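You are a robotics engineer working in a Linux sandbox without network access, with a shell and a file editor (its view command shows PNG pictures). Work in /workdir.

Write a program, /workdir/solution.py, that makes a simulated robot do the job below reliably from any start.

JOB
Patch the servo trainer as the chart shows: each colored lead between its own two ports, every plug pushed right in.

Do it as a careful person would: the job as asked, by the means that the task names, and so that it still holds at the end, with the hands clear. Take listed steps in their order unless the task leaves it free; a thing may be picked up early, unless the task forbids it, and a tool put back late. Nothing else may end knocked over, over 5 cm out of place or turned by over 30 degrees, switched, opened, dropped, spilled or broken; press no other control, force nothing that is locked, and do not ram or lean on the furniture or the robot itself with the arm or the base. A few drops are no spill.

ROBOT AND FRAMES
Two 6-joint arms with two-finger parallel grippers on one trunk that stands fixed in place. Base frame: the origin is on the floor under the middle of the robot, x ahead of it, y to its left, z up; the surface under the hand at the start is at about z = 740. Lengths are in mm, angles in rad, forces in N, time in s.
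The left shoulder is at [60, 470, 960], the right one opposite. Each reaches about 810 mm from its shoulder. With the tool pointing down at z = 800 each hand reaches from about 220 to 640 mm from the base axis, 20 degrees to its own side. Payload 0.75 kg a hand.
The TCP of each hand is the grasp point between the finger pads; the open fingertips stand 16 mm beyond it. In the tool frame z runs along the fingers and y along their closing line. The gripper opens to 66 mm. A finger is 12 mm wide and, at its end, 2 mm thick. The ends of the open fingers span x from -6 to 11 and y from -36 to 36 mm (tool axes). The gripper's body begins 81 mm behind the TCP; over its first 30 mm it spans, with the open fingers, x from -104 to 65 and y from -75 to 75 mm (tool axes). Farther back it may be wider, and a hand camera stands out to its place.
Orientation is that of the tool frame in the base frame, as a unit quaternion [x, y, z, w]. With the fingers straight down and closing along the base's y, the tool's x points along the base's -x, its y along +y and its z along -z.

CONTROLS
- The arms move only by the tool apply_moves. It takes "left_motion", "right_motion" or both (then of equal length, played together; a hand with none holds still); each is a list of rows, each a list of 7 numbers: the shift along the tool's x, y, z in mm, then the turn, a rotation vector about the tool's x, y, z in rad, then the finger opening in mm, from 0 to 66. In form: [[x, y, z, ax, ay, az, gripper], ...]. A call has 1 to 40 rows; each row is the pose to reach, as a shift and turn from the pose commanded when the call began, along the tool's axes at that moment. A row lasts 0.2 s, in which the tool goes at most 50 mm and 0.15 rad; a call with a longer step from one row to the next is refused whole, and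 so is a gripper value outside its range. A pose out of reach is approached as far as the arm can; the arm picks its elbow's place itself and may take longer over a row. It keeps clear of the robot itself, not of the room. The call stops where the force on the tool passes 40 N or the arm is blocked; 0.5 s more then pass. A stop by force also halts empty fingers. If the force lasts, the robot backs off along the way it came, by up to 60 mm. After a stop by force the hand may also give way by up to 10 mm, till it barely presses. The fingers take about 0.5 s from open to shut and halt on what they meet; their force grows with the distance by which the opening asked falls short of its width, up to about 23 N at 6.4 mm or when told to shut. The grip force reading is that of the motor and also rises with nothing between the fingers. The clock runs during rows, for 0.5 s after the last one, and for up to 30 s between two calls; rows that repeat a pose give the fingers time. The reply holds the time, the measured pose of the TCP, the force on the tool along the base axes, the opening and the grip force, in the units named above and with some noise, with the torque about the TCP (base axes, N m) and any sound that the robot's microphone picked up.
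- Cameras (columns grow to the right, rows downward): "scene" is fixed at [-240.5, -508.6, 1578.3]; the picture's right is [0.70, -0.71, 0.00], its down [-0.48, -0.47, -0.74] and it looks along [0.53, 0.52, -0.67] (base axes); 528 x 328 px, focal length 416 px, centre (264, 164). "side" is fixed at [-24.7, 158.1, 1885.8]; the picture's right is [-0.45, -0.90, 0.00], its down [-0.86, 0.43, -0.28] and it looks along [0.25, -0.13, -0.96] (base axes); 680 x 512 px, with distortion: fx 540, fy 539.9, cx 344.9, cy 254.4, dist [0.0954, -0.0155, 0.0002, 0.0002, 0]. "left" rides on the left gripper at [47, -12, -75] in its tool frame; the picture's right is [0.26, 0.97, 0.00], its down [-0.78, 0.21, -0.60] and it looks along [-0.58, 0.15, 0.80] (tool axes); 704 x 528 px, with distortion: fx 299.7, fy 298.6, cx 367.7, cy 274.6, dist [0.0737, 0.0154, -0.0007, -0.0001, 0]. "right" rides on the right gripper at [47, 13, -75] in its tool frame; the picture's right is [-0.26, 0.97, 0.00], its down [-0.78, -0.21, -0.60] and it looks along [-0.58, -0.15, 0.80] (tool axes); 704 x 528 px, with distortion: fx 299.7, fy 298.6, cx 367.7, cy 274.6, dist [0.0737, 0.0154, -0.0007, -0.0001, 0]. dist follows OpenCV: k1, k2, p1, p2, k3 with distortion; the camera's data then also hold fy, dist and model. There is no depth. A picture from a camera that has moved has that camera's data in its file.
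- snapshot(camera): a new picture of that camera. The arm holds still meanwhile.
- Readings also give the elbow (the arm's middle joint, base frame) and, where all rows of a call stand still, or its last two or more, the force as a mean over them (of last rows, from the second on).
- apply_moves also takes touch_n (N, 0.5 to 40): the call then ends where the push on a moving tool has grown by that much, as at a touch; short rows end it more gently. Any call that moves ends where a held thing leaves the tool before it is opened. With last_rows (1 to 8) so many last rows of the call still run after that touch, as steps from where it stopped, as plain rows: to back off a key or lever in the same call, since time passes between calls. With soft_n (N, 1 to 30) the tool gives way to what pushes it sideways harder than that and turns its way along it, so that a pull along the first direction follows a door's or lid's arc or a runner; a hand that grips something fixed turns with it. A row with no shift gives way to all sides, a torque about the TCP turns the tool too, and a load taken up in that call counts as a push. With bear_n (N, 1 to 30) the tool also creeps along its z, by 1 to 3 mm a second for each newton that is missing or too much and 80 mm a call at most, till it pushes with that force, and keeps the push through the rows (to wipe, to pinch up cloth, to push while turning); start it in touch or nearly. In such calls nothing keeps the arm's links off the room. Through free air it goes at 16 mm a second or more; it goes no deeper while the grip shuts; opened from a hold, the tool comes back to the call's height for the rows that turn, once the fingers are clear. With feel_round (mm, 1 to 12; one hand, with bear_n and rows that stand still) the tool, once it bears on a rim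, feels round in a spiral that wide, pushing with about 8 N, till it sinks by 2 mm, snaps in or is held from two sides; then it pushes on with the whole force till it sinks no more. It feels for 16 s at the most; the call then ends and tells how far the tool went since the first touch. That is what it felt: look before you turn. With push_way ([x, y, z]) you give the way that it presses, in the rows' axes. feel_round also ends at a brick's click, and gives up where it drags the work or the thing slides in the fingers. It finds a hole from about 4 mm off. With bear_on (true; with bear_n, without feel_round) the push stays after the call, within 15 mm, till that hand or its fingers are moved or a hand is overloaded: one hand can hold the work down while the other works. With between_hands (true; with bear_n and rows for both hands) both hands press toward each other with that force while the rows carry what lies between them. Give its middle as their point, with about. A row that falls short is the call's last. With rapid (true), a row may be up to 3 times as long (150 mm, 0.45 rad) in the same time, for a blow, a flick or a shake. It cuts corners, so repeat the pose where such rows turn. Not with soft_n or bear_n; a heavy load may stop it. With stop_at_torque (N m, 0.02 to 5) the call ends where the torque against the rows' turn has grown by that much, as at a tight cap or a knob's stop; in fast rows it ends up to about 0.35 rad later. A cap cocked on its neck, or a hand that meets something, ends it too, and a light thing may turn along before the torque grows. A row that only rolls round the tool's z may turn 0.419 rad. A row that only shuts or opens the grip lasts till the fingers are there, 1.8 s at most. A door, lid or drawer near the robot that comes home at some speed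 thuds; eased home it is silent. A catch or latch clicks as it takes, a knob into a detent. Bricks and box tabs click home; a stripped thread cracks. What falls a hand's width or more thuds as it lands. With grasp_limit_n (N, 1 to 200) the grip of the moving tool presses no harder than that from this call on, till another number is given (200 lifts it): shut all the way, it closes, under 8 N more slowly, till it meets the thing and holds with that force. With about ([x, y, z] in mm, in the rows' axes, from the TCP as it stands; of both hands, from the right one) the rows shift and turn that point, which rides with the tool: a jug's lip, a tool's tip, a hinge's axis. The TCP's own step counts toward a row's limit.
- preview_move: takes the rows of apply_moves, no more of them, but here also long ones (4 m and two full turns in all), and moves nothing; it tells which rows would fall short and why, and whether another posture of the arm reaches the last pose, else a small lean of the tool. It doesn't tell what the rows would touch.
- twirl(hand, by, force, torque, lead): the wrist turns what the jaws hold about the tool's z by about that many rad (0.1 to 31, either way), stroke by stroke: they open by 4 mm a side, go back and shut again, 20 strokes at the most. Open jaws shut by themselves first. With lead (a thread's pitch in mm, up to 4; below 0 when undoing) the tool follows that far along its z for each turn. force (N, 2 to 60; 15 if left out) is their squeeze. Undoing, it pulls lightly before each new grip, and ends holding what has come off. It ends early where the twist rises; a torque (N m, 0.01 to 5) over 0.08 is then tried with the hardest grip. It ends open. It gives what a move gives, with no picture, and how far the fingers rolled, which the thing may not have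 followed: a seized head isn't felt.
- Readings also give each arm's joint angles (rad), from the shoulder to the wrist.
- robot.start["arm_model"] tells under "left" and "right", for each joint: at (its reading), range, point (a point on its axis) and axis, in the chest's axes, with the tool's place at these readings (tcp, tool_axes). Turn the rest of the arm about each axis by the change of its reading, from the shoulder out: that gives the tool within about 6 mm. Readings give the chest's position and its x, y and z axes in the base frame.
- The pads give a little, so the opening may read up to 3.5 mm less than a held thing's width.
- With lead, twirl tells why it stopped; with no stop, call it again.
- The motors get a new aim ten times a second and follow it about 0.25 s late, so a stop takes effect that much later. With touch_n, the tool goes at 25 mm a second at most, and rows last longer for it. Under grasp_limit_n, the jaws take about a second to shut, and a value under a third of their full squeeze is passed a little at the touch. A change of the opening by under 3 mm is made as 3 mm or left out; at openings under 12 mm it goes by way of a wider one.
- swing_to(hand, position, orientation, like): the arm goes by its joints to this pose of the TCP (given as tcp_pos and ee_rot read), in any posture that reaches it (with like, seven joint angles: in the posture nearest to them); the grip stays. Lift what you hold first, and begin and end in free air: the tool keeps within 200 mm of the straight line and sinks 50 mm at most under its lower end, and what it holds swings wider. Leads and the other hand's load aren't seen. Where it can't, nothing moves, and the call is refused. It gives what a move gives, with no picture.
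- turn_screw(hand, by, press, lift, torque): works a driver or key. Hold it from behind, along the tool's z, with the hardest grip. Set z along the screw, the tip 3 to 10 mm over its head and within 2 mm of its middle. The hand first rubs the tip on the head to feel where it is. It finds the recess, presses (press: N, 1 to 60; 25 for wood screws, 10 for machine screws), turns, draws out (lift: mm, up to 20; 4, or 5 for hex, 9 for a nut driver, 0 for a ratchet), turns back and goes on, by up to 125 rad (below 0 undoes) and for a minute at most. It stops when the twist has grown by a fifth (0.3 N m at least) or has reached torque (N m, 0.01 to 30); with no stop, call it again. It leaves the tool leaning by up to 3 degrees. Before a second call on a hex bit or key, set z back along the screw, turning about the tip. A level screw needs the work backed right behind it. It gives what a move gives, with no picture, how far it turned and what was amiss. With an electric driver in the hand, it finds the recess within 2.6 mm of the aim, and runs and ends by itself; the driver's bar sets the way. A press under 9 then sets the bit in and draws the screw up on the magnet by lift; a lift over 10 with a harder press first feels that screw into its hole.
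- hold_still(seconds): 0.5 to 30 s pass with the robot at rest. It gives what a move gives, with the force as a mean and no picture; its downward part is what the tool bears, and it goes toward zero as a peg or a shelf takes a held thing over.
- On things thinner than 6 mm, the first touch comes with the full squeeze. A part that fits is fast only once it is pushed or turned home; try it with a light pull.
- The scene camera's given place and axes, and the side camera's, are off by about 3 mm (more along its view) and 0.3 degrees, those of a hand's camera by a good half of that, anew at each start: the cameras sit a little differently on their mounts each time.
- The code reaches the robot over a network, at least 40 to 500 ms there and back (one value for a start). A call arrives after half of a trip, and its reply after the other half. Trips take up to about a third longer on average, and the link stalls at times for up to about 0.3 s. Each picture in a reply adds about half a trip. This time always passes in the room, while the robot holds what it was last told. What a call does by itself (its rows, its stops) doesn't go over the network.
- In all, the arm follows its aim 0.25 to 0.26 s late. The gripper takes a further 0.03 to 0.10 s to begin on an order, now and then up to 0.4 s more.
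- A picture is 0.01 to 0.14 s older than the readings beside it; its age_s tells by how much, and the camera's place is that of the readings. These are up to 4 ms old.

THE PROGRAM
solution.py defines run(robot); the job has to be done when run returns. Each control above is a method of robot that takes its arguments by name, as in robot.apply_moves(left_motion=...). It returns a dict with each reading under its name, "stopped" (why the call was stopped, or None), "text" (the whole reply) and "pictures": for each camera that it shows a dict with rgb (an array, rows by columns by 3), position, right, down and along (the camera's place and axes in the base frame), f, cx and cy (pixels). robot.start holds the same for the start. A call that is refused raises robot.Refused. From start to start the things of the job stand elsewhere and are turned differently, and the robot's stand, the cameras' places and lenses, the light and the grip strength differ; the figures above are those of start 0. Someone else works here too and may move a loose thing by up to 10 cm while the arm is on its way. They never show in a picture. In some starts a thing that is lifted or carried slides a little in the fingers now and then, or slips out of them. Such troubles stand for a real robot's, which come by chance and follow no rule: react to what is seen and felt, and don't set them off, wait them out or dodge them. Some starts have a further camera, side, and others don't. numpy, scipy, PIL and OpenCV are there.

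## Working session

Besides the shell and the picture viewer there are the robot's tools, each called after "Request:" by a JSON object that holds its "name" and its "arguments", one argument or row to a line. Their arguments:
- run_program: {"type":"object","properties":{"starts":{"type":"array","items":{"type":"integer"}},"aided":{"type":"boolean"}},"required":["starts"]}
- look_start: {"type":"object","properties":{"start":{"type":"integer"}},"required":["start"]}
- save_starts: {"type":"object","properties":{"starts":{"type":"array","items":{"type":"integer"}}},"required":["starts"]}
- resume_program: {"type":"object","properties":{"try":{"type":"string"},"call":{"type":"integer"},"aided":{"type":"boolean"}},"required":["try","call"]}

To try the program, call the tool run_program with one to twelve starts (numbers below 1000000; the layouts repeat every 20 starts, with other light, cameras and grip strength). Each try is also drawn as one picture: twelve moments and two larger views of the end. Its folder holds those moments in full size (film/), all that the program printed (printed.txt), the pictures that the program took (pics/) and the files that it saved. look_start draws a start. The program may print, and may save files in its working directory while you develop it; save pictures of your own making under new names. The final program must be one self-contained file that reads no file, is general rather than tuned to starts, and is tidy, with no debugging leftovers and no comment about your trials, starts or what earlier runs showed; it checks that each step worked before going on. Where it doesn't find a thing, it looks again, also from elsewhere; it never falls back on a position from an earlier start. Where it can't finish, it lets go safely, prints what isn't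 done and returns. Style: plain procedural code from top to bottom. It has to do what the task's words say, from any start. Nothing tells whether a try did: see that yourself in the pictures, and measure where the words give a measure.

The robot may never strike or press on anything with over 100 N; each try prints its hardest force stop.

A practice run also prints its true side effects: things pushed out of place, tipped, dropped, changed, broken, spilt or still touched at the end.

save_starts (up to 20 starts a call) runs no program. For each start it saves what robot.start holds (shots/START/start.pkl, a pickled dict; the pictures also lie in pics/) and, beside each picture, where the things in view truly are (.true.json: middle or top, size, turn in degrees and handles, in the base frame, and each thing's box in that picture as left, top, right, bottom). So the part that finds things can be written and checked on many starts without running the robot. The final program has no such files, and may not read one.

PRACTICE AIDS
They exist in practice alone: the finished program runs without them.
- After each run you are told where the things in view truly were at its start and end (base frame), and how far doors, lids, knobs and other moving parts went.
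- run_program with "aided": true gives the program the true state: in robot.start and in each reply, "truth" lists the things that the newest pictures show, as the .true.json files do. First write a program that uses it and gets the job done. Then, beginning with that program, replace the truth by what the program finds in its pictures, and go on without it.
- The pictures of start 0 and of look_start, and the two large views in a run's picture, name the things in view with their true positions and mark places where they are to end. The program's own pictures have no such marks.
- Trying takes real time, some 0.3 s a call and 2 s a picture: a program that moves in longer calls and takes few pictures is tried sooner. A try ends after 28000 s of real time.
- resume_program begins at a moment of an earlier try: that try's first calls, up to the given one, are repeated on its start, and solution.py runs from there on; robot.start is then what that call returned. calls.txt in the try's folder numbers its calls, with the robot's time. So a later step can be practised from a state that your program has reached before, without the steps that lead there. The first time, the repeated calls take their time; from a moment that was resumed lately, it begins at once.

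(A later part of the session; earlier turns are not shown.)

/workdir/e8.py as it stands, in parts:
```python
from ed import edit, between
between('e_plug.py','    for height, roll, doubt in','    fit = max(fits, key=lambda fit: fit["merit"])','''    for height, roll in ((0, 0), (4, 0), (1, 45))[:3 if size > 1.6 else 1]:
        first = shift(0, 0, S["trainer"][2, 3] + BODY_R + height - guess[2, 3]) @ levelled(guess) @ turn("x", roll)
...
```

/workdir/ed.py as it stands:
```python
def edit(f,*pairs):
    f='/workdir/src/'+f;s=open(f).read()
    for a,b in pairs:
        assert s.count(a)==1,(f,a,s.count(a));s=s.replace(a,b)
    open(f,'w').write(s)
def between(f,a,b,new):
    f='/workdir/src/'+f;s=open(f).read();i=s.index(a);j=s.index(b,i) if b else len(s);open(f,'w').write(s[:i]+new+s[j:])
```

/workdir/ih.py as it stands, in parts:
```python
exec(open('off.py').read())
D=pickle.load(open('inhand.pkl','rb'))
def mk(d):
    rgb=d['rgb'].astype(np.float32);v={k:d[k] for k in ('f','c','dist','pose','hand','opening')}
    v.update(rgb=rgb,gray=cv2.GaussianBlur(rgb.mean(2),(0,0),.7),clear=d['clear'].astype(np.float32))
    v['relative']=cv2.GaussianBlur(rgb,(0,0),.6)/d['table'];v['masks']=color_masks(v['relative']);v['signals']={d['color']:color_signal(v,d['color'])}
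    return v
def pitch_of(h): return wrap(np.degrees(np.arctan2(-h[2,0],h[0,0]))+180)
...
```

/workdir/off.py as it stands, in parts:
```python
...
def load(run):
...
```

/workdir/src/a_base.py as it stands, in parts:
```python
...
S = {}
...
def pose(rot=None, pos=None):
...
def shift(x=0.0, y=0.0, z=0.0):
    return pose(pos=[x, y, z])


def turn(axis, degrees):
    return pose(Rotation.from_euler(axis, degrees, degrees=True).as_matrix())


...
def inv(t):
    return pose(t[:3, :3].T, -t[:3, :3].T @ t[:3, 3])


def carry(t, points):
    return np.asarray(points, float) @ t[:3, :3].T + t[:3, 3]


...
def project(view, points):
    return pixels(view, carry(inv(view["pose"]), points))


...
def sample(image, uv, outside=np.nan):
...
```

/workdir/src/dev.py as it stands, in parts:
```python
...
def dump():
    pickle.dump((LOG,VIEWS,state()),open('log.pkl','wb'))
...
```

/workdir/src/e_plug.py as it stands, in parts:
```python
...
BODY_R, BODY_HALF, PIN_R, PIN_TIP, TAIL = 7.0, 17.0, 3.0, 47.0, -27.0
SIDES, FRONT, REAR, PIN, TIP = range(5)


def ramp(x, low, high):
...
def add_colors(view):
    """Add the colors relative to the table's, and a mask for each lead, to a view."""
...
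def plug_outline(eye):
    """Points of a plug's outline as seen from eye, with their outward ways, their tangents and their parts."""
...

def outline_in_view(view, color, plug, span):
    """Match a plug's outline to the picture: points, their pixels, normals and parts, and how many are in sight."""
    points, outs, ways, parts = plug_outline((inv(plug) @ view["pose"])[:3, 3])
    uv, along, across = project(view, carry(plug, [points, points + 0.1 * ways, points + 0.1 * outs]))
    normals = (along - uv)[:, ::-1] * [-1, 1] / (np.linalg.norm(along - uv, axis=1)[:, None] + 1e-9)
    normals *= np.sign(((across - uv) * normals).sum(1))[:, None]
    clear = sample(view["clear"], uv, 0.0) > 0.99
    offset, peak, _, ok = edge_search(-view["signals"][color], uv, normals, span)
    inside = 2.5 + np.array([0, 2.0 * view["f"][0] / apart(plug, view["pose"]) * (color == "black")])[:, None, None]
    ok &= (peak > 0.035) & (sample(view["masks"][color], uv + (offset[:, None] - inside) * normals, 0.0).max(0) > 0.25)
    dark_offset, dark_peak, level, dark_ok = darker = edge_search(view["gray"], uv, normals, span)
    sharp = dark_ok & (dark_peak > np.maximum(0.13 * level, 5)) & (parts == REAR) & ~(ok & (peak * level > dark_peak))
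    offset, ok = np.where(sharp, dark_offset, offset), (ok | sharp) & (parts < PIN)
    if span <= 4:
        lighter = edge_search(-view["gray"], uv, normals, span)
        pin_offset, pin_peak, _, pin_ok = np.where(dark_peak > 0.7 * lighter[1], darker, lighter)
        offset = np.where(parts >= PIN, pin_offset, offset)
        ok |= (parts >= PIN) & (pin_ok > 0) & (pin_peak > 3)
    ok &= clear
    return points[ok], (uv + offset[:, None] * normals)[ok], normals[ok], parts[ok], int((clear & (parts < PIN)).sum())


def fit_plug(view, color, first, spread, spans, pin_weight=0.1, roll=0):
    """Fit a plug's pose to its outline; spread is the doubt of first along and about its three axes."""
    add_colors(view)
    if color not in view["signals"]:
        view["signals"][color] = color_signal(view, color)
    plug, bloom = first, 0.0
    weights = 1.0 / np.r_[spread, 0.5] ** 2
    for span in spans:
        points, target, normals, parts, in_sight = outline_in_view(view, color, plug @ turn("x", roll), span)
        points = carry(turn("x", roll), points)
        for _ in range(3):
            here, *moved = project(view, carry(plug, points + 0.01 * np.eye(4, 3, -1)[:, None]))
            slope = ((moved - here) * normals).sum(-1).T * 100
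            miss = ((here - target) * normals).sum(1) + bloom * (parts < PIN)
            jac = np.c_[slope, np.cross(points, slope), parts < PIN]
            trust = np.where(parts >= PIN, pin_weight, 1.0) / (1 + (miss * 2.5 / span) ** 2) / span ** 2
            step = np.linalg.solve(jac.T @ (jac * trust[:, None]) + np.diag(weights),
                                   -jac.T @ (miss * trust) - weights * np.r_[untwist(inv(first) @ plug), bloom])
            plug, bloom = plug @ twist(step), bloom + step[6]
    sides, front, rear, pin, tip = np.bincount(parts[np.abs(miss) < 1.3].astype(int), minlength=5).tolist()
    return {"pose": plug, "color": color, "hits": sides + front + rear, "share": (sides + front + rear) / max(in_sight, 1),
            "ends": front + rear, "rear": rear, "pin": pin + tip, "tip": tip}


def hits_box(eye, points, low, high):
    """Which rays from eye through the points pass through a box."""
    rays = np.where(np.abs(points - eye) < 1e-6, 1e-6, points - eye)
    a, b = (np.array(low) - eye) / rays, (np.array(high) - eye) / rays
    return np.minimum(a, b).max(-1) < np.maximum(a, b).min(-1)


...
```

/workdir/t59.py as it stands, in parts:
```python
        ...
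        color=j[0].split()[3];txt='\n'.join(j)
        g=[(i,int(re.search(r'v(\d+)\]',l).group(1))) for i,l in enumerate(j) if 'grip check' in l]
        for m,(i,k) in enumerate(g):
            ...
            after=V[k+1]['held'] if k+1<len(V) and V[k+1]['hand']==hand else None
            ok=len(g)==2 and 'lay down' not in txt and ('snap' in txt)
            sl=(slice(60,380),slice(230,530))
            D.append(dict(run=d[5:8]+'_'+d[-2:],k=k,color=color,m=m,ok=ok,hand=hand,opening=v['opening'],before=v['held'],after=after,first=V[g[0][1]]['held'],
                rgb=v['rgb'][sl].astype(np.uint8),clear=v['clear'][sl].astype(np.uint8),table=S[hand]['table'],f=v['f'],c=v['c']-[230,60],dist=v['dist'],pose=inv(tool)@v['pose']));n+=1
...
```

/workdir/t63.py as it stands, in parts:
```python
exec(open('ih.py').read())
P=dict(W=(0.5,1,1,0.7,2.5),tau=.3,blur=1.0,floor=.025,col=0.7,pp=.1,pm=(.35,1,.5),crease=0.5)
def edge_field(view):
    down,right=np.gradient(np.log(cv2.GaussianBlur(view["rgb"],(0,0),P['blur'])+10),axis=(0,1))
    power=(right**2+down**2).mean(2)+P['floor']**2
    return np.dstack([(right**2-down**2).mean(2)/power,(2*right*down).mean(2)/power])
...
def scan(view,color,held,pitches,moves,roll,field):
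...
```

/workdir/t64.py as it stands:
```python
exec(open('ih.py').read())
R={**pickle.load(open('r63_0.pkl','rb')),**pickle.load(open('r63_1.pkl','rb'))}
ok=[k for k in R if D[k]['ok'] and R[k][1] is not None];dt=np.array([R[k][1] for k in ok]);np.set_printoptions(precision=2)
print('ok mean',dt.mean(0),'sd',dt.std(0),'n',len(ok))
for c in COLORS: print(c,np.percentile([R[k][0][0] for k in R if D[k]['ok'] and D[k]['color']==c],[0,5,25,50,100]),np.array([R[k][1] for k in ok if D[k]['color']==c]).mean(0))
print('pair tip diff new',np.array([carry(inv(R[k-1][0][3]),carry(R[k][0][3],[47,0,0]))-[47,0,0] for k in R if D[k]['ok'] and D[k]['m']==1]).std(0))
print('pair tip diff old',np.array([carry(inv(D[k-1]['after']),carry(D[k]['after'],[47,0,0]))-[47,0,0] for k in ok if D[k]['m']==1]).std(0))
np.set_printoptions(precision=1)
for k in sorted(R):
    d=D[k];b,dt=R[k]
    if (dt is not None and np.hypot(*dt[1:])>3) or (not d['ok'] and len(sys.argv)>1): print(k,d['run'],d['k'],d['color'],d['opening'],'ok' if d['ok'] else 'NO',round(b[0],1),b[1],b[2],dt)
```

View /workdir/v/a.png

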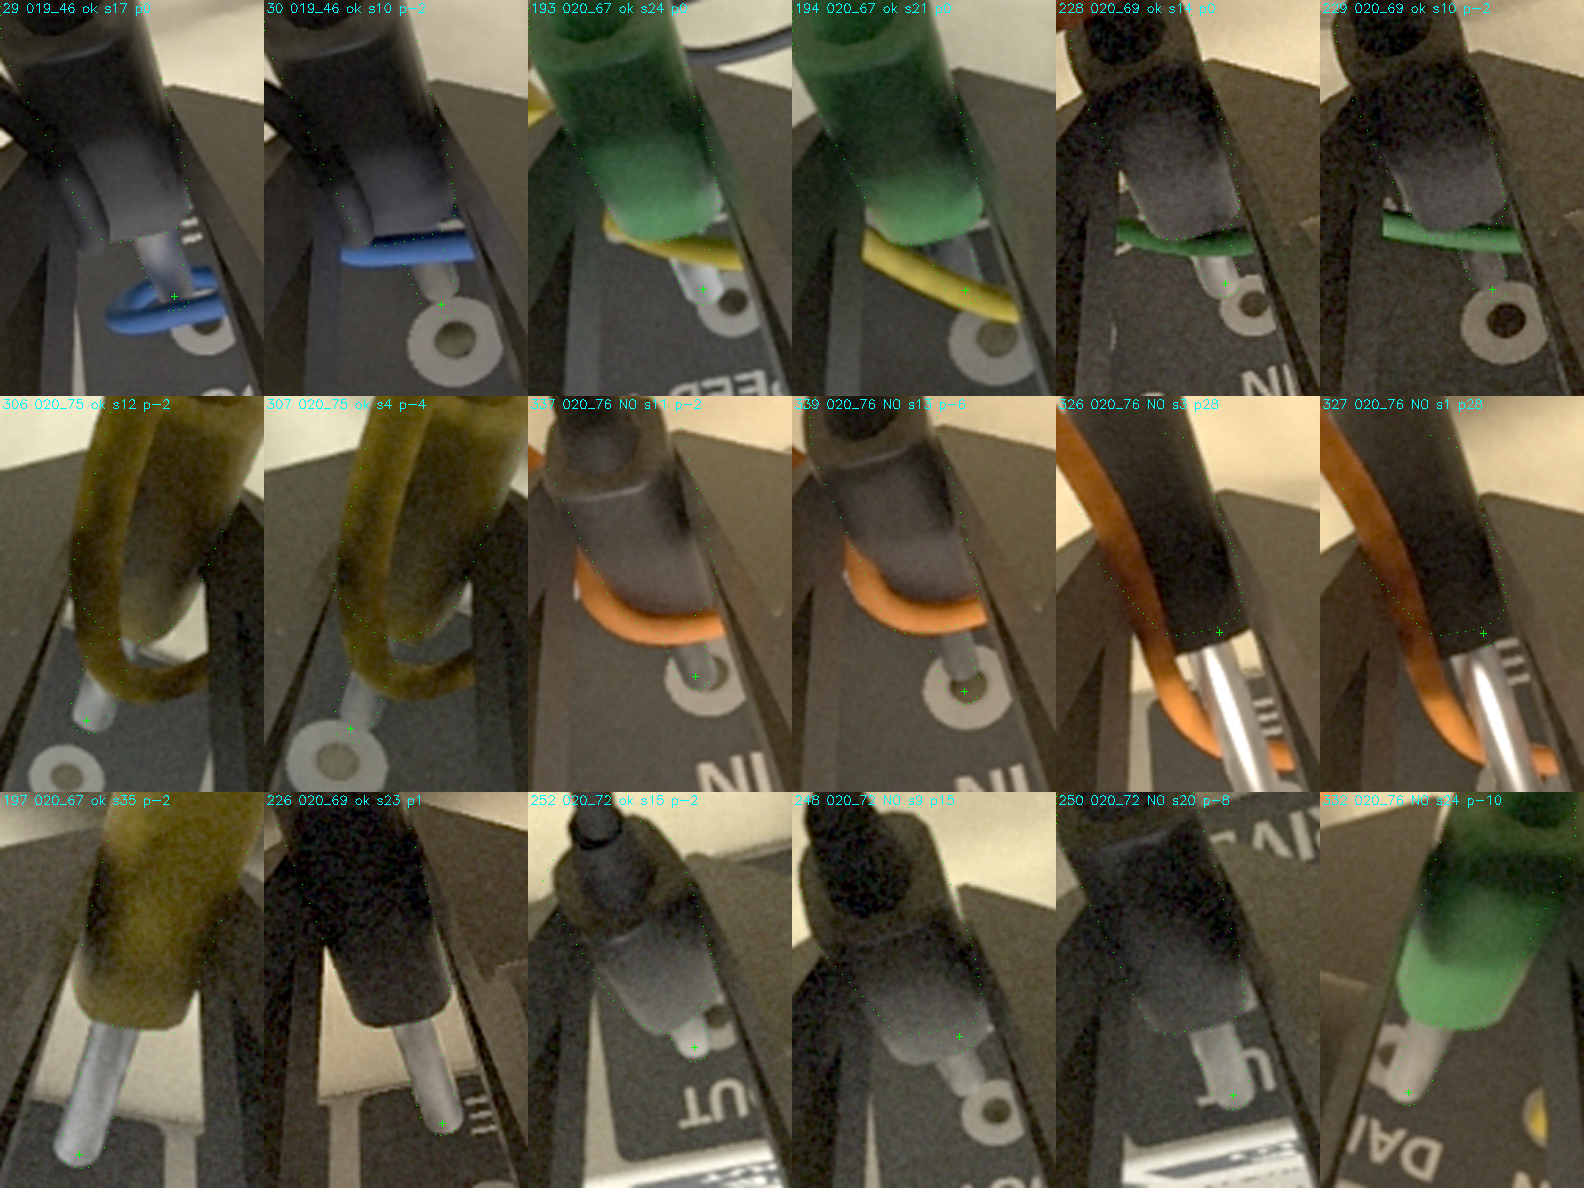

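```bash
cd /workdir; python3 - <<'E'
s=open('t59.py').read()
s=s.replace("if 'grip check' in l]","if 'seated' in l and 'creep' in j[i-1]]")
s=s.replace("ok=len(g)==2 and 'lay down' not in txt and ('snap' in txt)","nx=[l for l in j[i+1:] if 'seated' in l][:3];ok=any(int(re.search(r' h(\d+)',l).group(1))>=12 for l in nx);info=(j[i].split(']')[1],j[i-1].split()[-1],[l.split()[4:6] for l in nx])")
s=s.replace("D.append(dict(","D.append(dict(info=info,").replace("first=V[g[0][1]]['held']","first=v['held']").replace('inhand.pkl','fed.pkl')
open('t67.py','w').write(s)
E
python3 t67.py | tail -1; cat > t68.py <<'E'
import sys;sys.argv=['','']
exec(open('t63.py').read().replace("exec(open('ih.py').read())","exec(open('ih.py').read().replace('inhand','fed'))"))
P['pp']=0;P['pm']=(.1,1,.3)
for k,d in enumerate(D):
    v=mk(d);f=edge_field(v);P['W']=(.5,1,1,0,0)
    a=scan(v,d['color'],d['first'],np.arange(-15,15.1,3),(np.arange(-24,3.1,1),(-.5,0,.5),np.arange(-4,4.1,1)),0,f)
    P['W']=(.5,1,1,.7,2.5)
    b=scan(v,d['color'],d['first'],np.arange(33,120,2),(np.arange(-12,12.1,1),(0,),np.arange(-6,6.1,1)),0,f)
    if not d['ok'] or b[0]>a[0]-3: print(k,d['run'],d['k'],d['color'],d['ok'],round(a[0],1),a[1],a[2],'|',round(b[0],1),b[1],b[2],*d['info'])
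E
python3 t68.py
```

```text
58
3 019_46 103 black False 9.0 6.0 [-9.  -0.5  2. ] | 3.4 81 [-7.  0.  6.]  seated black 17.1 h18 s0.62 e11 r9 p1 t0 17:30.3,-1.0,-3.4/16 [['27.0', 'h8'], ['19.7', 'h6'], ['20.8', 'h8']]
4 019_46 158 black True 2.4 9.0 [-2.   0.5 -1. ] | 5.6 101 [-10.   0.   3.]  seated black 19.5 h8 s0.26 e6 r3 p2 t2 15:30.5,0.8,-0.3/22 [['10.0', 'h8'], ['22.2', 'h9'], ['19.9', 'h13']]
5 019_46 204 black False 2.6 0.0 [-2.  -0.5  0. ] | 2.5 71 [-12.   0.  -2.]  seated black 21.4 h12 s0.32 e9 r2 p2 t0 18:25.4,0.4,0.9/27 [['20.9', 'h9'], ['10.0', 'h9'], ['20.5', 'h11']]
7 020_60 67 yellow False -6.7 -15.0 [-3.  0.  0.] | 19.1 81 [-11.   0.   3.]  seated yellow 18.2 h6 s0.17 e3 r0 p2 t0 6:31.6,1.4,3.7/17 [['27.1', 'h3'], ['30.0', 'h0'], ['26.4', 'h2']]
12 020_61 158 yellow False 2.2 12.0 [-1.  0.  0.] | 14.4 67 [-5.  0.  0.]  seated yellow 25.7 h15 s0.42 e14 r3 p2 t1 1:32.7,-5.1,2.5/12 [['26.7', 'h4'], ['30.0', 'h0'], ['30.0', 'h0']]
13 020_61 166 yellow False -7.7 15.0 [-13.    0.5   4. ] | 13.9 65 [-5.  0.  4.]  seated yellow 25.9 h4 s0.12 e4 r0 p0 t0 11:22.6,6.2,9.3/13 [['27.6', 'h2'], ['27.1', 'h2'], ['30.0', 'h0']]
14 020_61 174 yellow False -4.9 15.0 [3.  0.5 2. ] | 21.0 81 [-8.  0.  0.]  seated yellow 27.4 h5 s0.17 e4 r2 p0 t0 5:31.1,1.9,1.1/15 [['26.9', 'h5'], ['26.7', 'h4'], ['26.6', 'h1']]
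15 020_61 182 yellow False -4.7 -6.0 [2.  0.5 1. ] | 25.5 79 [-10.   0.   0.]  seated yellow 26.4 h5 s0.19 e5 r2 p1 t0 5:32.4,1.9,-2.0/12 [['26.7', 'h5'], ['26.5', 'h1'], ['30.0', 'h0']]
16 020_61 190 yellow False -3.4 -15.0 [-7.   0.5 -2. ] | 11.9 65 [-12.   0.   2.]  seated yellow 30.5 h5 s0.19 e5 r0 p0 t0 18:23.6,1.1,-0.0/19 [['26.9', 'h2'], ['26.8', 'h2'], ['30.0', 'h0']]
17 020_61 198 yellow False -1.1 -15.0 [-5.   0.5 -1. ] | 11.7 69 [-5.  0.  1.]  seated yellow 10.9 h7 s0.20 e7 r0 p0 t0 18:21.0,-0.1,0.5/24 [['26.5', 'h4'], ['26.2', 'h1'], ['30.0', 'h0']]
18 020_61 206 yellow False -6.1 9.0 [ 2.  0. -1.] | 24.8 79 [-11.   0.   1.]  seated yellow 29.7 h6 s0.21 e6 r2 p0 t0 4:31.1,1.0,4.0/12 [['26.7', 'h5'], ['27.2', 'h3'], ['30.0', 'h0']]
22 020_62 80 black True 6.1 3.0 [ 0.  -0.5  0. ] | 4.1 35 [-11.   0.  -1.]  seated black 15.2 h11 s0.46 e11 r4 p4 t2 18:13.9,1.3,1.0/18 [['11.9', 'h32']]
29 020_67 100 yellow False -2.7 9.0 [1. 0. 1.] | 9.8 59 [-10.   0.   4.]  seated yellow 29.5 h7 s0.23 e6 r3 p2 t1 18:35.8,1.3,8.7/13 [['11.4', 'h9'], ['11.6', 'h8'], ['10.3', 'h7']]
31 020_69 79 red False -7.1 -15.0 [-11.    0.5   0. ] | 10.6 77 [-7.  0.  5.]  seated red 23.9 h2 s0.06 e2 r0 p0 t0 3:32.1,0.9,3.0/14 [['30.0', 'h0'], ['21.1', 'h4'], ['30.0', 'h0']]
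32 020_69 98 black True 3.1 -15.0 [0. 0. 0.] | 4.8 43 [-3.  0.  1.]  seated black 29.2 h5 s0.14 e4 r4 p0 t0 14:37.1,-1.7,20.5/14 [['26.8', 'h12'], ['27.0', 'h12'], ['26.8', 'h12']]
37 020_72 82 black False 9.4 6.0 [-2.   0.5  1. ] | 1.5 37 [ 0.  0. -1.]  seated black 12.8 h18 s0.64 e12 r1 p5 t0 18:10.7,0.7,1.5/31 [['20.4', 'h11'], ['26.8', 'h11'], ['26.7', 'h10']]
44 020_74 140 yellow False 5.0 -15.0 [-7.  0. -1.] | 15.3 75 [ 0.  0. -3.]  seated yellow 21.2 h10 s0.32 e9 r8 p4 t1 18:26.1,-0.2,1.0/21 [['26.6', 'h5'], ['30.0', 'h0'], ['27.4', 'h5']]
54 020_76 107 black False -0.9 15.0 [ 1.  0. -4.] | -0.2 33 [ 9.  0. -1.]  seated black 19.0 h12 s0.38 e6 r2 p3 t1 18:28.2,0.8,-1.7/13 [['27.6', 'h5'], ['28.8', 'h6'], ['27.4', 'h6']]
55 020_76 157 green False 17.9 -3.0 [-14.    0.5   4. ] | -2.3 49 [2. 0. 6.]  seated green 9.0 h6 s0.21 e6 r0 p6 t3 18:17.3,0.6,-1.5/14 [['30.7', 'h3'], ['28.4', 'h1'], ['26.9', 'h1']]<stdin>:3: SyntaxWarning: invalid escape sequence '\d'
```

```bash
cd /workdir; python3 - <<'E'
import pickle,glob,collections
for d in sorted(glob.glob('runs/020*')):
    LOG,V,S0=pickle.load(open(d+'/log.pkl','rb'))
    print(d[-2:],sorted(collections.Counter(S0['pushes']).values()),len(S0['snapped']))
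E
awk '{n=substr($1,2)+0; if(n>=368&&n<=450) print}' runs/020_start67/log.txt | cut -c1-420; grep -h "seated" runs/020*/log.txt | awk '{h=substr($6,2)+0; if(h>=25 && $5>27) print int($5*4+0.5)/4}' | sort -n | uniq -c | tr '\n' ';'
```

```text
60 [1] 12
61 [1, 1, 1, 1] 12
62 [1, 1, 1] 12
65 [1, 1, 1] 12
66 [1, 1] 12
67 [1, 1] 12
69 [1, 3] 12
72 [1, 1, 1, 1, 1, 1] 12
73 [] 0
74 [1, 1, 1, 2] 12
75 [1, 1, 1, 1, 1, 1, 1, 2] 12
76 [1, 1] 12
[368 v63] search done; missing set()
[368 v63] JOB blue (-158,-42,7.0,61) -> 6 left (-3, 25, 0, 0) 2.7 True False -107.0
[370 v64] hover (-159,-40,6.7,61) h46 s0.96 e24 r9 p10 t5 ((-3, 25, 0, 0), np.float32(2.9)) True
[375 v64] grip [-0.7 -1.9 -0.9] 12.8 [-1.5  0.4  3.7]
[379 v65] grip check h24 s0.96 e18 r8 p13 t5 60 [-1.5 -0.1 -0.6] [ 0.8 -0.8  0. ] tip [-1.5 -0.1  0. ]
[382 v66] grip check h24 s0.96 e18 r8 p11 t5 58 [ 0. -0.  0.] [-0.7 -0.4 -0.1] tip [ 0.  -0.1  0.3]
[382 v66] ring 25 [ 0.   0.7 -0.3] -0.0
[392 v66] creep  0:-3.0,-0.4,2.3/-2 3:0.5,0.7,1.9/5 0:0.6,0.9,-0.3/6 3:2.0,0.2,1.0/8 3:3.6,-0.1,0.7/8 3:5.6,0.0,1.1/8 3:8.3,-0.4,1.2/8
[407 v66] creep snap 0:8.6,-0.3,0.5/8 3:9.8,-0.4,0.7/9 3:10.2,-0.4,0.6/10 6:11.5,-0.1,0.9/14 6:13.5,-0.1,0.8/10 6:16.0,0.0,0.5/9 6:17.4,-0.2,0.6/14 6:17.6,-0.1,0.9/16 9:19.2,-0.5,0.5/16 9:19.3,-0.5,0.1/23 12:23.1,0.1,0.4/16 8:23.8,-0.2,0.3/15 11:25.6,0.1,0.5/16 11:27.1,0.1,0.4/17 11:28.3,0.1,1.7/14
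[415 v67] search done; missing set()
[415 v67] JOB blue (-224,-184,6.9,-124) -> 7 left (-3, 25, 0, 0) 2.5 True False -107.0
[419 v68] hover (-224,-183,6.8,-124) h42 s0.89 e19 r5 p10 t5 ((-3, 25, 0, 0), np.float64(7.0)) True
[424 v68] grip [1.8 1.  1.5] 12.8 [-3.7  8.3  4.2]
[428 v69] grip check h23 s0.88 e18 r8 p9 t2 52 [-0.6  0.  -0.4] [ 0.8  0.6 -0.4] tip [-0.6 -0.3 -0.9]
[431 v70] grip check h21 s0.84 e16 r7 p12 t5 54 [ 0.1 -0.1  0.1] [-0.7  0.1 -0.2] tip [ 0.1 -0.2 -0.1]
[431 v70] ring 25 [ 0.   0.5 -0. ] 0.0
[441 v70] creep  0:-3.3,0.4,0.2/3 3:0.3,0.9,1.5/8 0:1.5,-0.8,0.6/5 0:1.6,-0.8,1.3/4 3:6.2,-0.8,3.2/-4 0:6.7,-0.9,1.9/8 3:8.2,-0.2,2.2/-7
      1 27.5;      1 28.25;      1 28.5;      1 28.75;      8 29;      6 29.25;     14 29.5;     12 29.75;     55 30;     13 30.25;      9 30.5;
```

```bash
cd /workdir; cp -r src old/src_pre10; cat > e10.py <<'E'
from ed import edit, between
edit('e_plug.py',('''def outline_in_view(view, color, plug, span):
    """Match a plug's outline to the picture: points, their pixels, normals and parts, and how many are in sight."""
    points, outs, ways, parts = plug_outline((inv(plug) @ view["pose"])[:3, 3])
    uv, along, across = project(view, carry(plug, [points, points + 0.1 * ways, points + 0.1 * outs]))
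    normals = (along - uv)[:, ::-1] * [-1, 1] / (np.linalg.norm(along - uv, axis=1)[:, None] + 1e-9)
    normals *= np.sign(((across - uv) * normals).sum(1))[:, None]
''','''def projected_outline(view, plug):
    """Points of a plug's outline with their pixels, their outward normals in the picture and their parts."""
    points, outs, ways, parts = plug_outline((inv(plug) @ view["pose"])[:3, 3])
    uv, along, across = project(view, carry(plug, [points, points + 0.1 * ways, points + 0.1 * outs]))
    normals = (along - uv)[:, ::-1] * [-1, 1] / (np.linalg.norm(along - uv, axis=1)[:, None] + 1e-9)
    return points, uv, normals * np.sign(((across - uv) * normals).sum(1))[:, None], parts.astype(int)


def outline_in_view(view, color, plug, span):
    """Match a plug's outline to the picture: points, their pixels, normals and parts, and how many are in sight."""
    points, uv, normals, parts = projected_outline(view, plug)
'''),
('parts[np.abs(miss) < 1.3].astype(int)','parts[np.abs(miss) < 1.3]'),
('''def hits_box(''','''def pitched(held, degrees):
    """A held plug's pose in the tool's frame once it has turned pin down between the fingertips."""
    return shift(2, 0, 12) @ turn("y", degrees) @ shift(-2, 0, -12) @ held


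def match_grip(view, color, held, pitches, *shifts):
    """Try the held plug at these pitches and shifts along its axes; the best match's score and pose in the tool's frame."""
    add_colors(view)
    down, right = np.gradient(np.log(cv2.GaussianBlur(view["rgb"], (0, 0), 1.0) + 10), axis=(0, 1))
    power = (right ** 2 + down ** 2).mean(2) + 0.025 ** 2
    edges = np.dstack([(right ** 2 - down ** 2).mean(2) / power, (2 * right * down).mean(2) / power])
    tool, moves = view["pose"] @ inv(S[view["hand"]]["mount"]), np.array(list(itertools.product(*shifts)))
    cocked, mask, matches = np.interp(view["opening"], (13.5, 14.4, 15.0), (0, 22, 45)), view["masks"][color], []
    for pitch, roll in itertools.product(pitches, {cocked, -cocked}):
        plug = tool @ pitched(held, pitch)
        points, _, normals, parts = projected_outline(view, plug @ turn("x", roll))
        uv = project(view, carry(plug, carry(turn("x", roll), points) + moves[:, None]))
        x, y = normals.T
        edge = (sample(edges, uv, 0.0) * np.c_[x * x - y * y, 2 * x * y]).sum(-1) - 0.3
        tint = sample(mask, uv - 3 * normals, 0.0) - sample(mask, uv + 3 * normals, 0.0) - 0.3
        evidence = (edge + 0.7 * tint * (parts < PIN) * (color != "black")) * sample(view["clear"], uv, 0.0)
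        scores = evidence @ PART_WORTH[parts] - np.abs(moves) @ (0.35, 1.0, 0.5) - 0.1 * abs(pitch)
        matches.append((scores.max(), pitched(held, pitch) @ pose(pos=moves[scores.argmax()])))
    return max(matches, key=lambda match: match[0])


def hits_box('''),
('SIDES, FRONT, REAR, PIN, TIP = range(5)\n','SIDES, FRONT, REAR, PIN, TIP = range(5)\nPART_WORTH = np.array([0.5, 1.0, 1.0, 0.7, 2.5])\n'))
E
python3 e10.py; cat > t69.py <<'E'
exec(open('ih.py').read())
def prep(d):
    v=mk(d);S[d['hand']]={'mount':v['pose']};return v
R={};R0={**pickle.load(open('r63_0.pkl','rb')),**pickle.load(open('r63_1.pkl','rb'))}
if sys.argv[1]=='fed':
    for k,d in enumerate(pickle.load(open('fed.pkl','rb'))):
        s,h=match_grip(prep(d),d['color'],pitched(d['first'],75),np.arange(-30,31,2),np.arange(-15,4),(0,),np.arange(-6,7))
        print(k,d['color'][:3],d['ok'],round(s,1),end=' | ')
else:
  for k,d in list(enumerate(D))[int(sys.argv[1])::2]:
    v=prep(d);fine=np.linspace(-1,1,7)
    s,h=match_grip(v,d['color'],d['first'],np.arange(-39,40,1.5),np.arange(-9,10),(-.5,0,.5),np.arange(-3,7))
    s2,h=match_grip(v,d['color'],h,np.linspace(-2,2,9),fine,fine[2:5],fine)
    dt=None if d['after'] is None else carry(inv(d['after']),carry(h,[47,0,0]))-[47,0,0]
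    R[k]=((s,round(pitch_of(h)-pitch_of(d['first'])),carry(inv(R0[k][0][3]),carry(h,[47,0,0]))-[47,0,0],h),dt)
  pickle.dump(R,open(f'r69_{sys.argv[1]}.pkl','wb'))
E
time (python3 t69.py 0 & python3 t69.py 1; wait); sed 's/r63_/r69_/g' t64.py > t70.py; python3 t70.py 1;  python3 t69.py fed
```

```text
ok mean [ 0.46 -0.03 -0.58] sd [1.05 0.34 1.02] n 252
red [12.67 17.4  20.44 23.71 33.61] [ 0.74  0.19 -0.92]
orange [15.73 20.5  22.99 25.98 38.73] [ 0.39 -0.01 -0.61]
yellow [ 5.97 15.35 24.68 27.12 38.68] [-0.11  0.05 -0.44]
green [11.08 14.33 18.64 21.81 33.75] [ 1.02 -0.03 -0.96]
blue [16.   16.93 21.58 23.7  30.52] [ 0.79 -0.18 -0.46]
black [ 5.93  7.67  9.54 12.89 26.08] [-0.11 -0.22 -0.09]
pair tip diff new [1.18 0.34 1.1 ]
pair tip diff old [0.34 0.18 0.82]
22 019_46 98 black 14.7 NO 2.3 3 [-4.2  0.5 -1.8] [ -8.8  -0.4 -19.3]
23 019_46 101 black 14.6 NO 12.9 -2 [ 1.   0.  -0.7] [ 2.  -0.5  2.3]
24 019_46 102 black 14.6 NO 7.2 -9 [ 4.3  1.3 10.1] [0.4 0.4 0.3]
25 019_46 156 black 12.7 NO 7.5 16 [-1.8  0.  -0.4] [-10.1   0.8 -17.5]
26 019_46 157 black 12.7 NO 4.2 16 [0.  0.  0.1] [-17.3   1.2 -25. ]
27 019_46 202 black 12.7 NO 11.7 12 [ 0.3  0.  -0.2] [ -2.2  -0.6 -14.2]
28 019_46 203 black 12.7 NO 7.8 -12 [-4.5  0.3  9.5] [-3.1 -0.9  7.1]
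47 020_60 62 yellow 12.7 NO 8.7 12 [-2.9 -0.2  0.6] [-95.3  -0.3  -5.1]
48 020_60 65 yellow 14.3 NO 26.4 16 [-1.7 -0.8  0.7] [-6.  -0.2 -7.8]
49 020_60 66 yellow 14.3 NO 24.2 16 [-1.7 -0.5  1.3] [ -6.3   0.3 -15.2]
78 020_61 104 yellow 14.6 NO 30.9 8 [-1.   0.   0.3] [-4.7 -0.2 -2.6]
79 020_61 105 yellow 14.6 NO 29.9 9 [-1.3  0.   0.3] [-5.3 -0.1 -3.5]
82 020_61 156 yellow 13.0 NO 17.6 14 [0.3 0.  0.6] [  2.2  -0.5 -11.5]
83 020_61 157 yellow 13.0 NO 19.5 14 [0.3 0.  0.6] [ 3.4 -0.3 -9.5]
84 020_61 164 yellow 13.0 NO 27.6 10 [0. 0. 0.] [-5.6 -0.2 -9.4]
85 020_61 165 yellow 13.0 NO 24.1 8 [0.6 0.3 0.1] [ -2.6  -0.  -10.5]
86 020_61 172 yellow 13.0 NO 29.6 10 [-0.9 -0.3 -0. ] [ -3.3  -0.4 -12.3]
87 020_61 173 yellow 13.0 NO 25.0 9 [-0.7  0.   0.3] [ -2.5  -0.3 -12.4]
88 020_61 180 yellow 13.2 NO 26.3 14 [-0.3  0.   0. ] [-4.2  0.  -6.8]
89 020_61 181 yellow 13.2 NO 26.4 14 [-1.   0.   0.3] [-4.4  0.1 -6.4]
90 020_61 188 yellow 13.2 NO 14.0 2 [4.2 1.  4.8] [-1.   0.4 -1.1]
91 020_61 189 yellow 13.2 NO 18.0 6 [0.9 0.  0. ] [ -4.2  -0.5 -15.7]
92 020_61 196 yellow 13.2 NO 22.0 14 [-4.3 -0.3 -1.9] [ -5.7   0.  -20.1]
93 020_61 197 yellow 13.2 NO 7.4 14 [-1.6 -0.3  0.3] [ -4.3  -0.1 -21.8]
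94 020_61 204 yellow 13.2 NO 27.0 14 [-0.9  0.   0. ] [-5.4 -0.2 -6. ]
95 020_61 205 yellow 13.2 NO 26.7 14 [-0.9  0.   0. ] [-5.3 -0.3 -6.3]
96 020_61 212 yellow 13.0 NO 29.8 13 [-0.3  0.  -0. ] [-1.3  0.2 -7.3]
97 020_61 213 yellow 13.0 NO 29.4 13 [-0.7  0.   0.3] [-3.4 -0.1 -3.5]
98 020_61 214 yellow 13.0 NO 29.0 15 [-2.3  0.   0.7] [-4.3 -0.1 -4.4]
99 020_61 215 yellow 13.0 NO 29.3 15 [-1.3  0.   0.3] [-4.  -0.2 -4.9]
100 020_61 216 yellow 13.0 NO 25.8 16 [-0.3  0.   0. ] [-2.5 -0.1 -6.3]
101 020_61 217 yellow 13.0 NO 26.8 16 [0.  0.3 0. ] [-2.5  0.2 -2.4]
190 020_67 80 green 14.1 NO 4.9 5 [-2.3  0.3  0.3] [ -6.1   0.2 -17.1]
195 020_67 98 yellow 14.4 NO 12.2 16 [-3.7 -0.5 -1.9] [-16.9   0.1  -8. ]
196 020_67 99 yellow 14.4 NO 16.1 16 [-3.  -0.5 -1.9] [-18.8   0.   -9. ]
198 020_67 109 yellow 13.4 ok 24.7 4 [0.  0.2 0. ] [-0.6  0.4 -3.2]
219 020_69 74 red 13.1 NO 23.5 6 [-0.   0.   0.4] [ -4.4  -0.1 -24. ]
220 020_69 77 red 13.3 NO 24.5 9 [-0.6  0.  -0.1] [ -3.3   0.2 -16.7]
221 020_69 78 red 13.3 NO 17.2 3 [ 0.7  0.  -0.3] [  1.5  -0.  -16.9]
224 020_69 96 black 14.5 NO 10.1 13 [-3.4  0.5 -3. ] [-16.7   0.3  -3.7]
225 020_69 97 black 14.5 NO 8.8 -4 [-1.3 -0.8  0.4] [-14.8   0.3   5.8]
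230 020_72 34 orange 13.3 ok 15.7 6 [0. 0. 0.] [ 1.4 -0.5 -5.3]
248 020_72 78 black 13.0 NO 7.1 3 [ 2.9 -0.5  9.4] [ 1.8 -0.4  9. ]
249 020_72 79 black 13.0 NO 12.1 7 [-1.   0.   0.3] [-0.  -0.5  7.5]
250 020_72 80 black 13.0 NO 17.2 -7 [-0.3  0.  -0. ] [-1.1 -0.5  0.4]
251 020_72 81 black 13.0 NO 10.7 -12 [-0.3  0.  -0. ] [-0.1 -0.9  2.3]
268 020_74 49 red 13.2 ok 12.7 6 [ 0.6  0.  -3.2] [-0.1  0.  -3.9]
280 020_74 138 yellow 12.7 NO -0.5 33 [4.2 0.  1. ] [-30.8  -0.2 -40.8]
281 020_74 139 yellow 12.7 NO 0.1 38 [-1.7  0.   0.4] [-37.3   0.6 -39.1]
282 020_74 150 yellow 13.2 ok 9.5 6 [-1.  -0.3  0.2] [-1.4 -0.8 -6.6]
326 020_76 105 black 12.7 NO 3.6 22 [-6.3  0.   1.3] [ -5.8  -0.2 -18. ]
327 020_76 106 black 12.7 NO 1.2 29 [ 1.  -0.3 -0.3] [  0.2  -0.  -23.7]
332 020_76 155 green 13.7 NO 23.7 -11 [0.3 0.  0.2] [-2.4  0.4  2.1]
333 020_76 156 green 13.7 NO 15.6 -11 [-2.  -0.2  0.8] [-4.4  0.3  2.2]
336 020_76 184 black 14.3 NO 11.5 -2 [-0.4  0.   0.1] [1.2 0.1 6.9]
337 020_76 185 black 14.3 NO 11.2 -1 [ 1.   0.  -0.8] [1.4 0.5 4.7]
338 020_76 186 black 13.7 NO 9.4 -4 [-1.   0.3  0.9] [-0.1  0.3  5.1]
339 020_76 187 black 13.7 NO 12.6 0 [ 7.  -0.3 -8.8] [ 6.8 -0.2 -1. ]
0 gre True 0.7 | 1 ora True 0.1 | 2 yel True -0.5 | 3 bla False 0.3 | 4 bla True 1.0 | 5 bla False 2.1 | 6 bla True -1.4 | 7 yel False 16.2 | 8 bla True 5.7 | 9 blu True -1.1 | 10 blu True -4.4 | 11 yel True -0.2 | 12 yel False 12.2 | 13 yel False 9.8 | 14 yel False 16.8 | 15 yel False 22.2 | 16 yel False 8.2 | 17 yel False 9.4 | 18 yel False 20.5 | 19 yel True -1.5 | 20 ora True 0.6 | 21 gre True -2.3 | 22 bla True -5.6 | 23 gre True -4.0 | 24 red True 0.3 | 25 yel True -0.9 | 26 blu True -3.1 | 27 yel True -4.7 | 28 bla True -2.7 | 29 yel False 4.9 | 30 yel True 4.1 | 31 red False 7.5 | 32 bla True -0.1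 | 33 bla True 1.7 | 34 gre True 0.8 | 35 gre True -5.9 | 36 bla True -1.8 | 37 bla False 0.7 | 38 bla True -3.5 | 39 yel True 3.0 | 40 yel True 0.2 | 41 gre True -3.5 | 42 bla True 1.2 | 43 yel True -0.8 | 44 yel False 14.0 | 45 yel True -0.3 | 46 gre True -3.1 | 47 red True -0.2 | 48 blu True 0.6 | 49 blu True 2.8 | 50 bla True -2.9 | 51 bla True -5.8 | 52 yel True -1.1 | 53 yel True -2.1 | 54 bla False -2.2 | 55 gre False -5.8 | 56 gre True -2.5 | 57 bla True 3.3 | 
real	0m52.536s
user	1m42.937s
sys	0m0.387s
```

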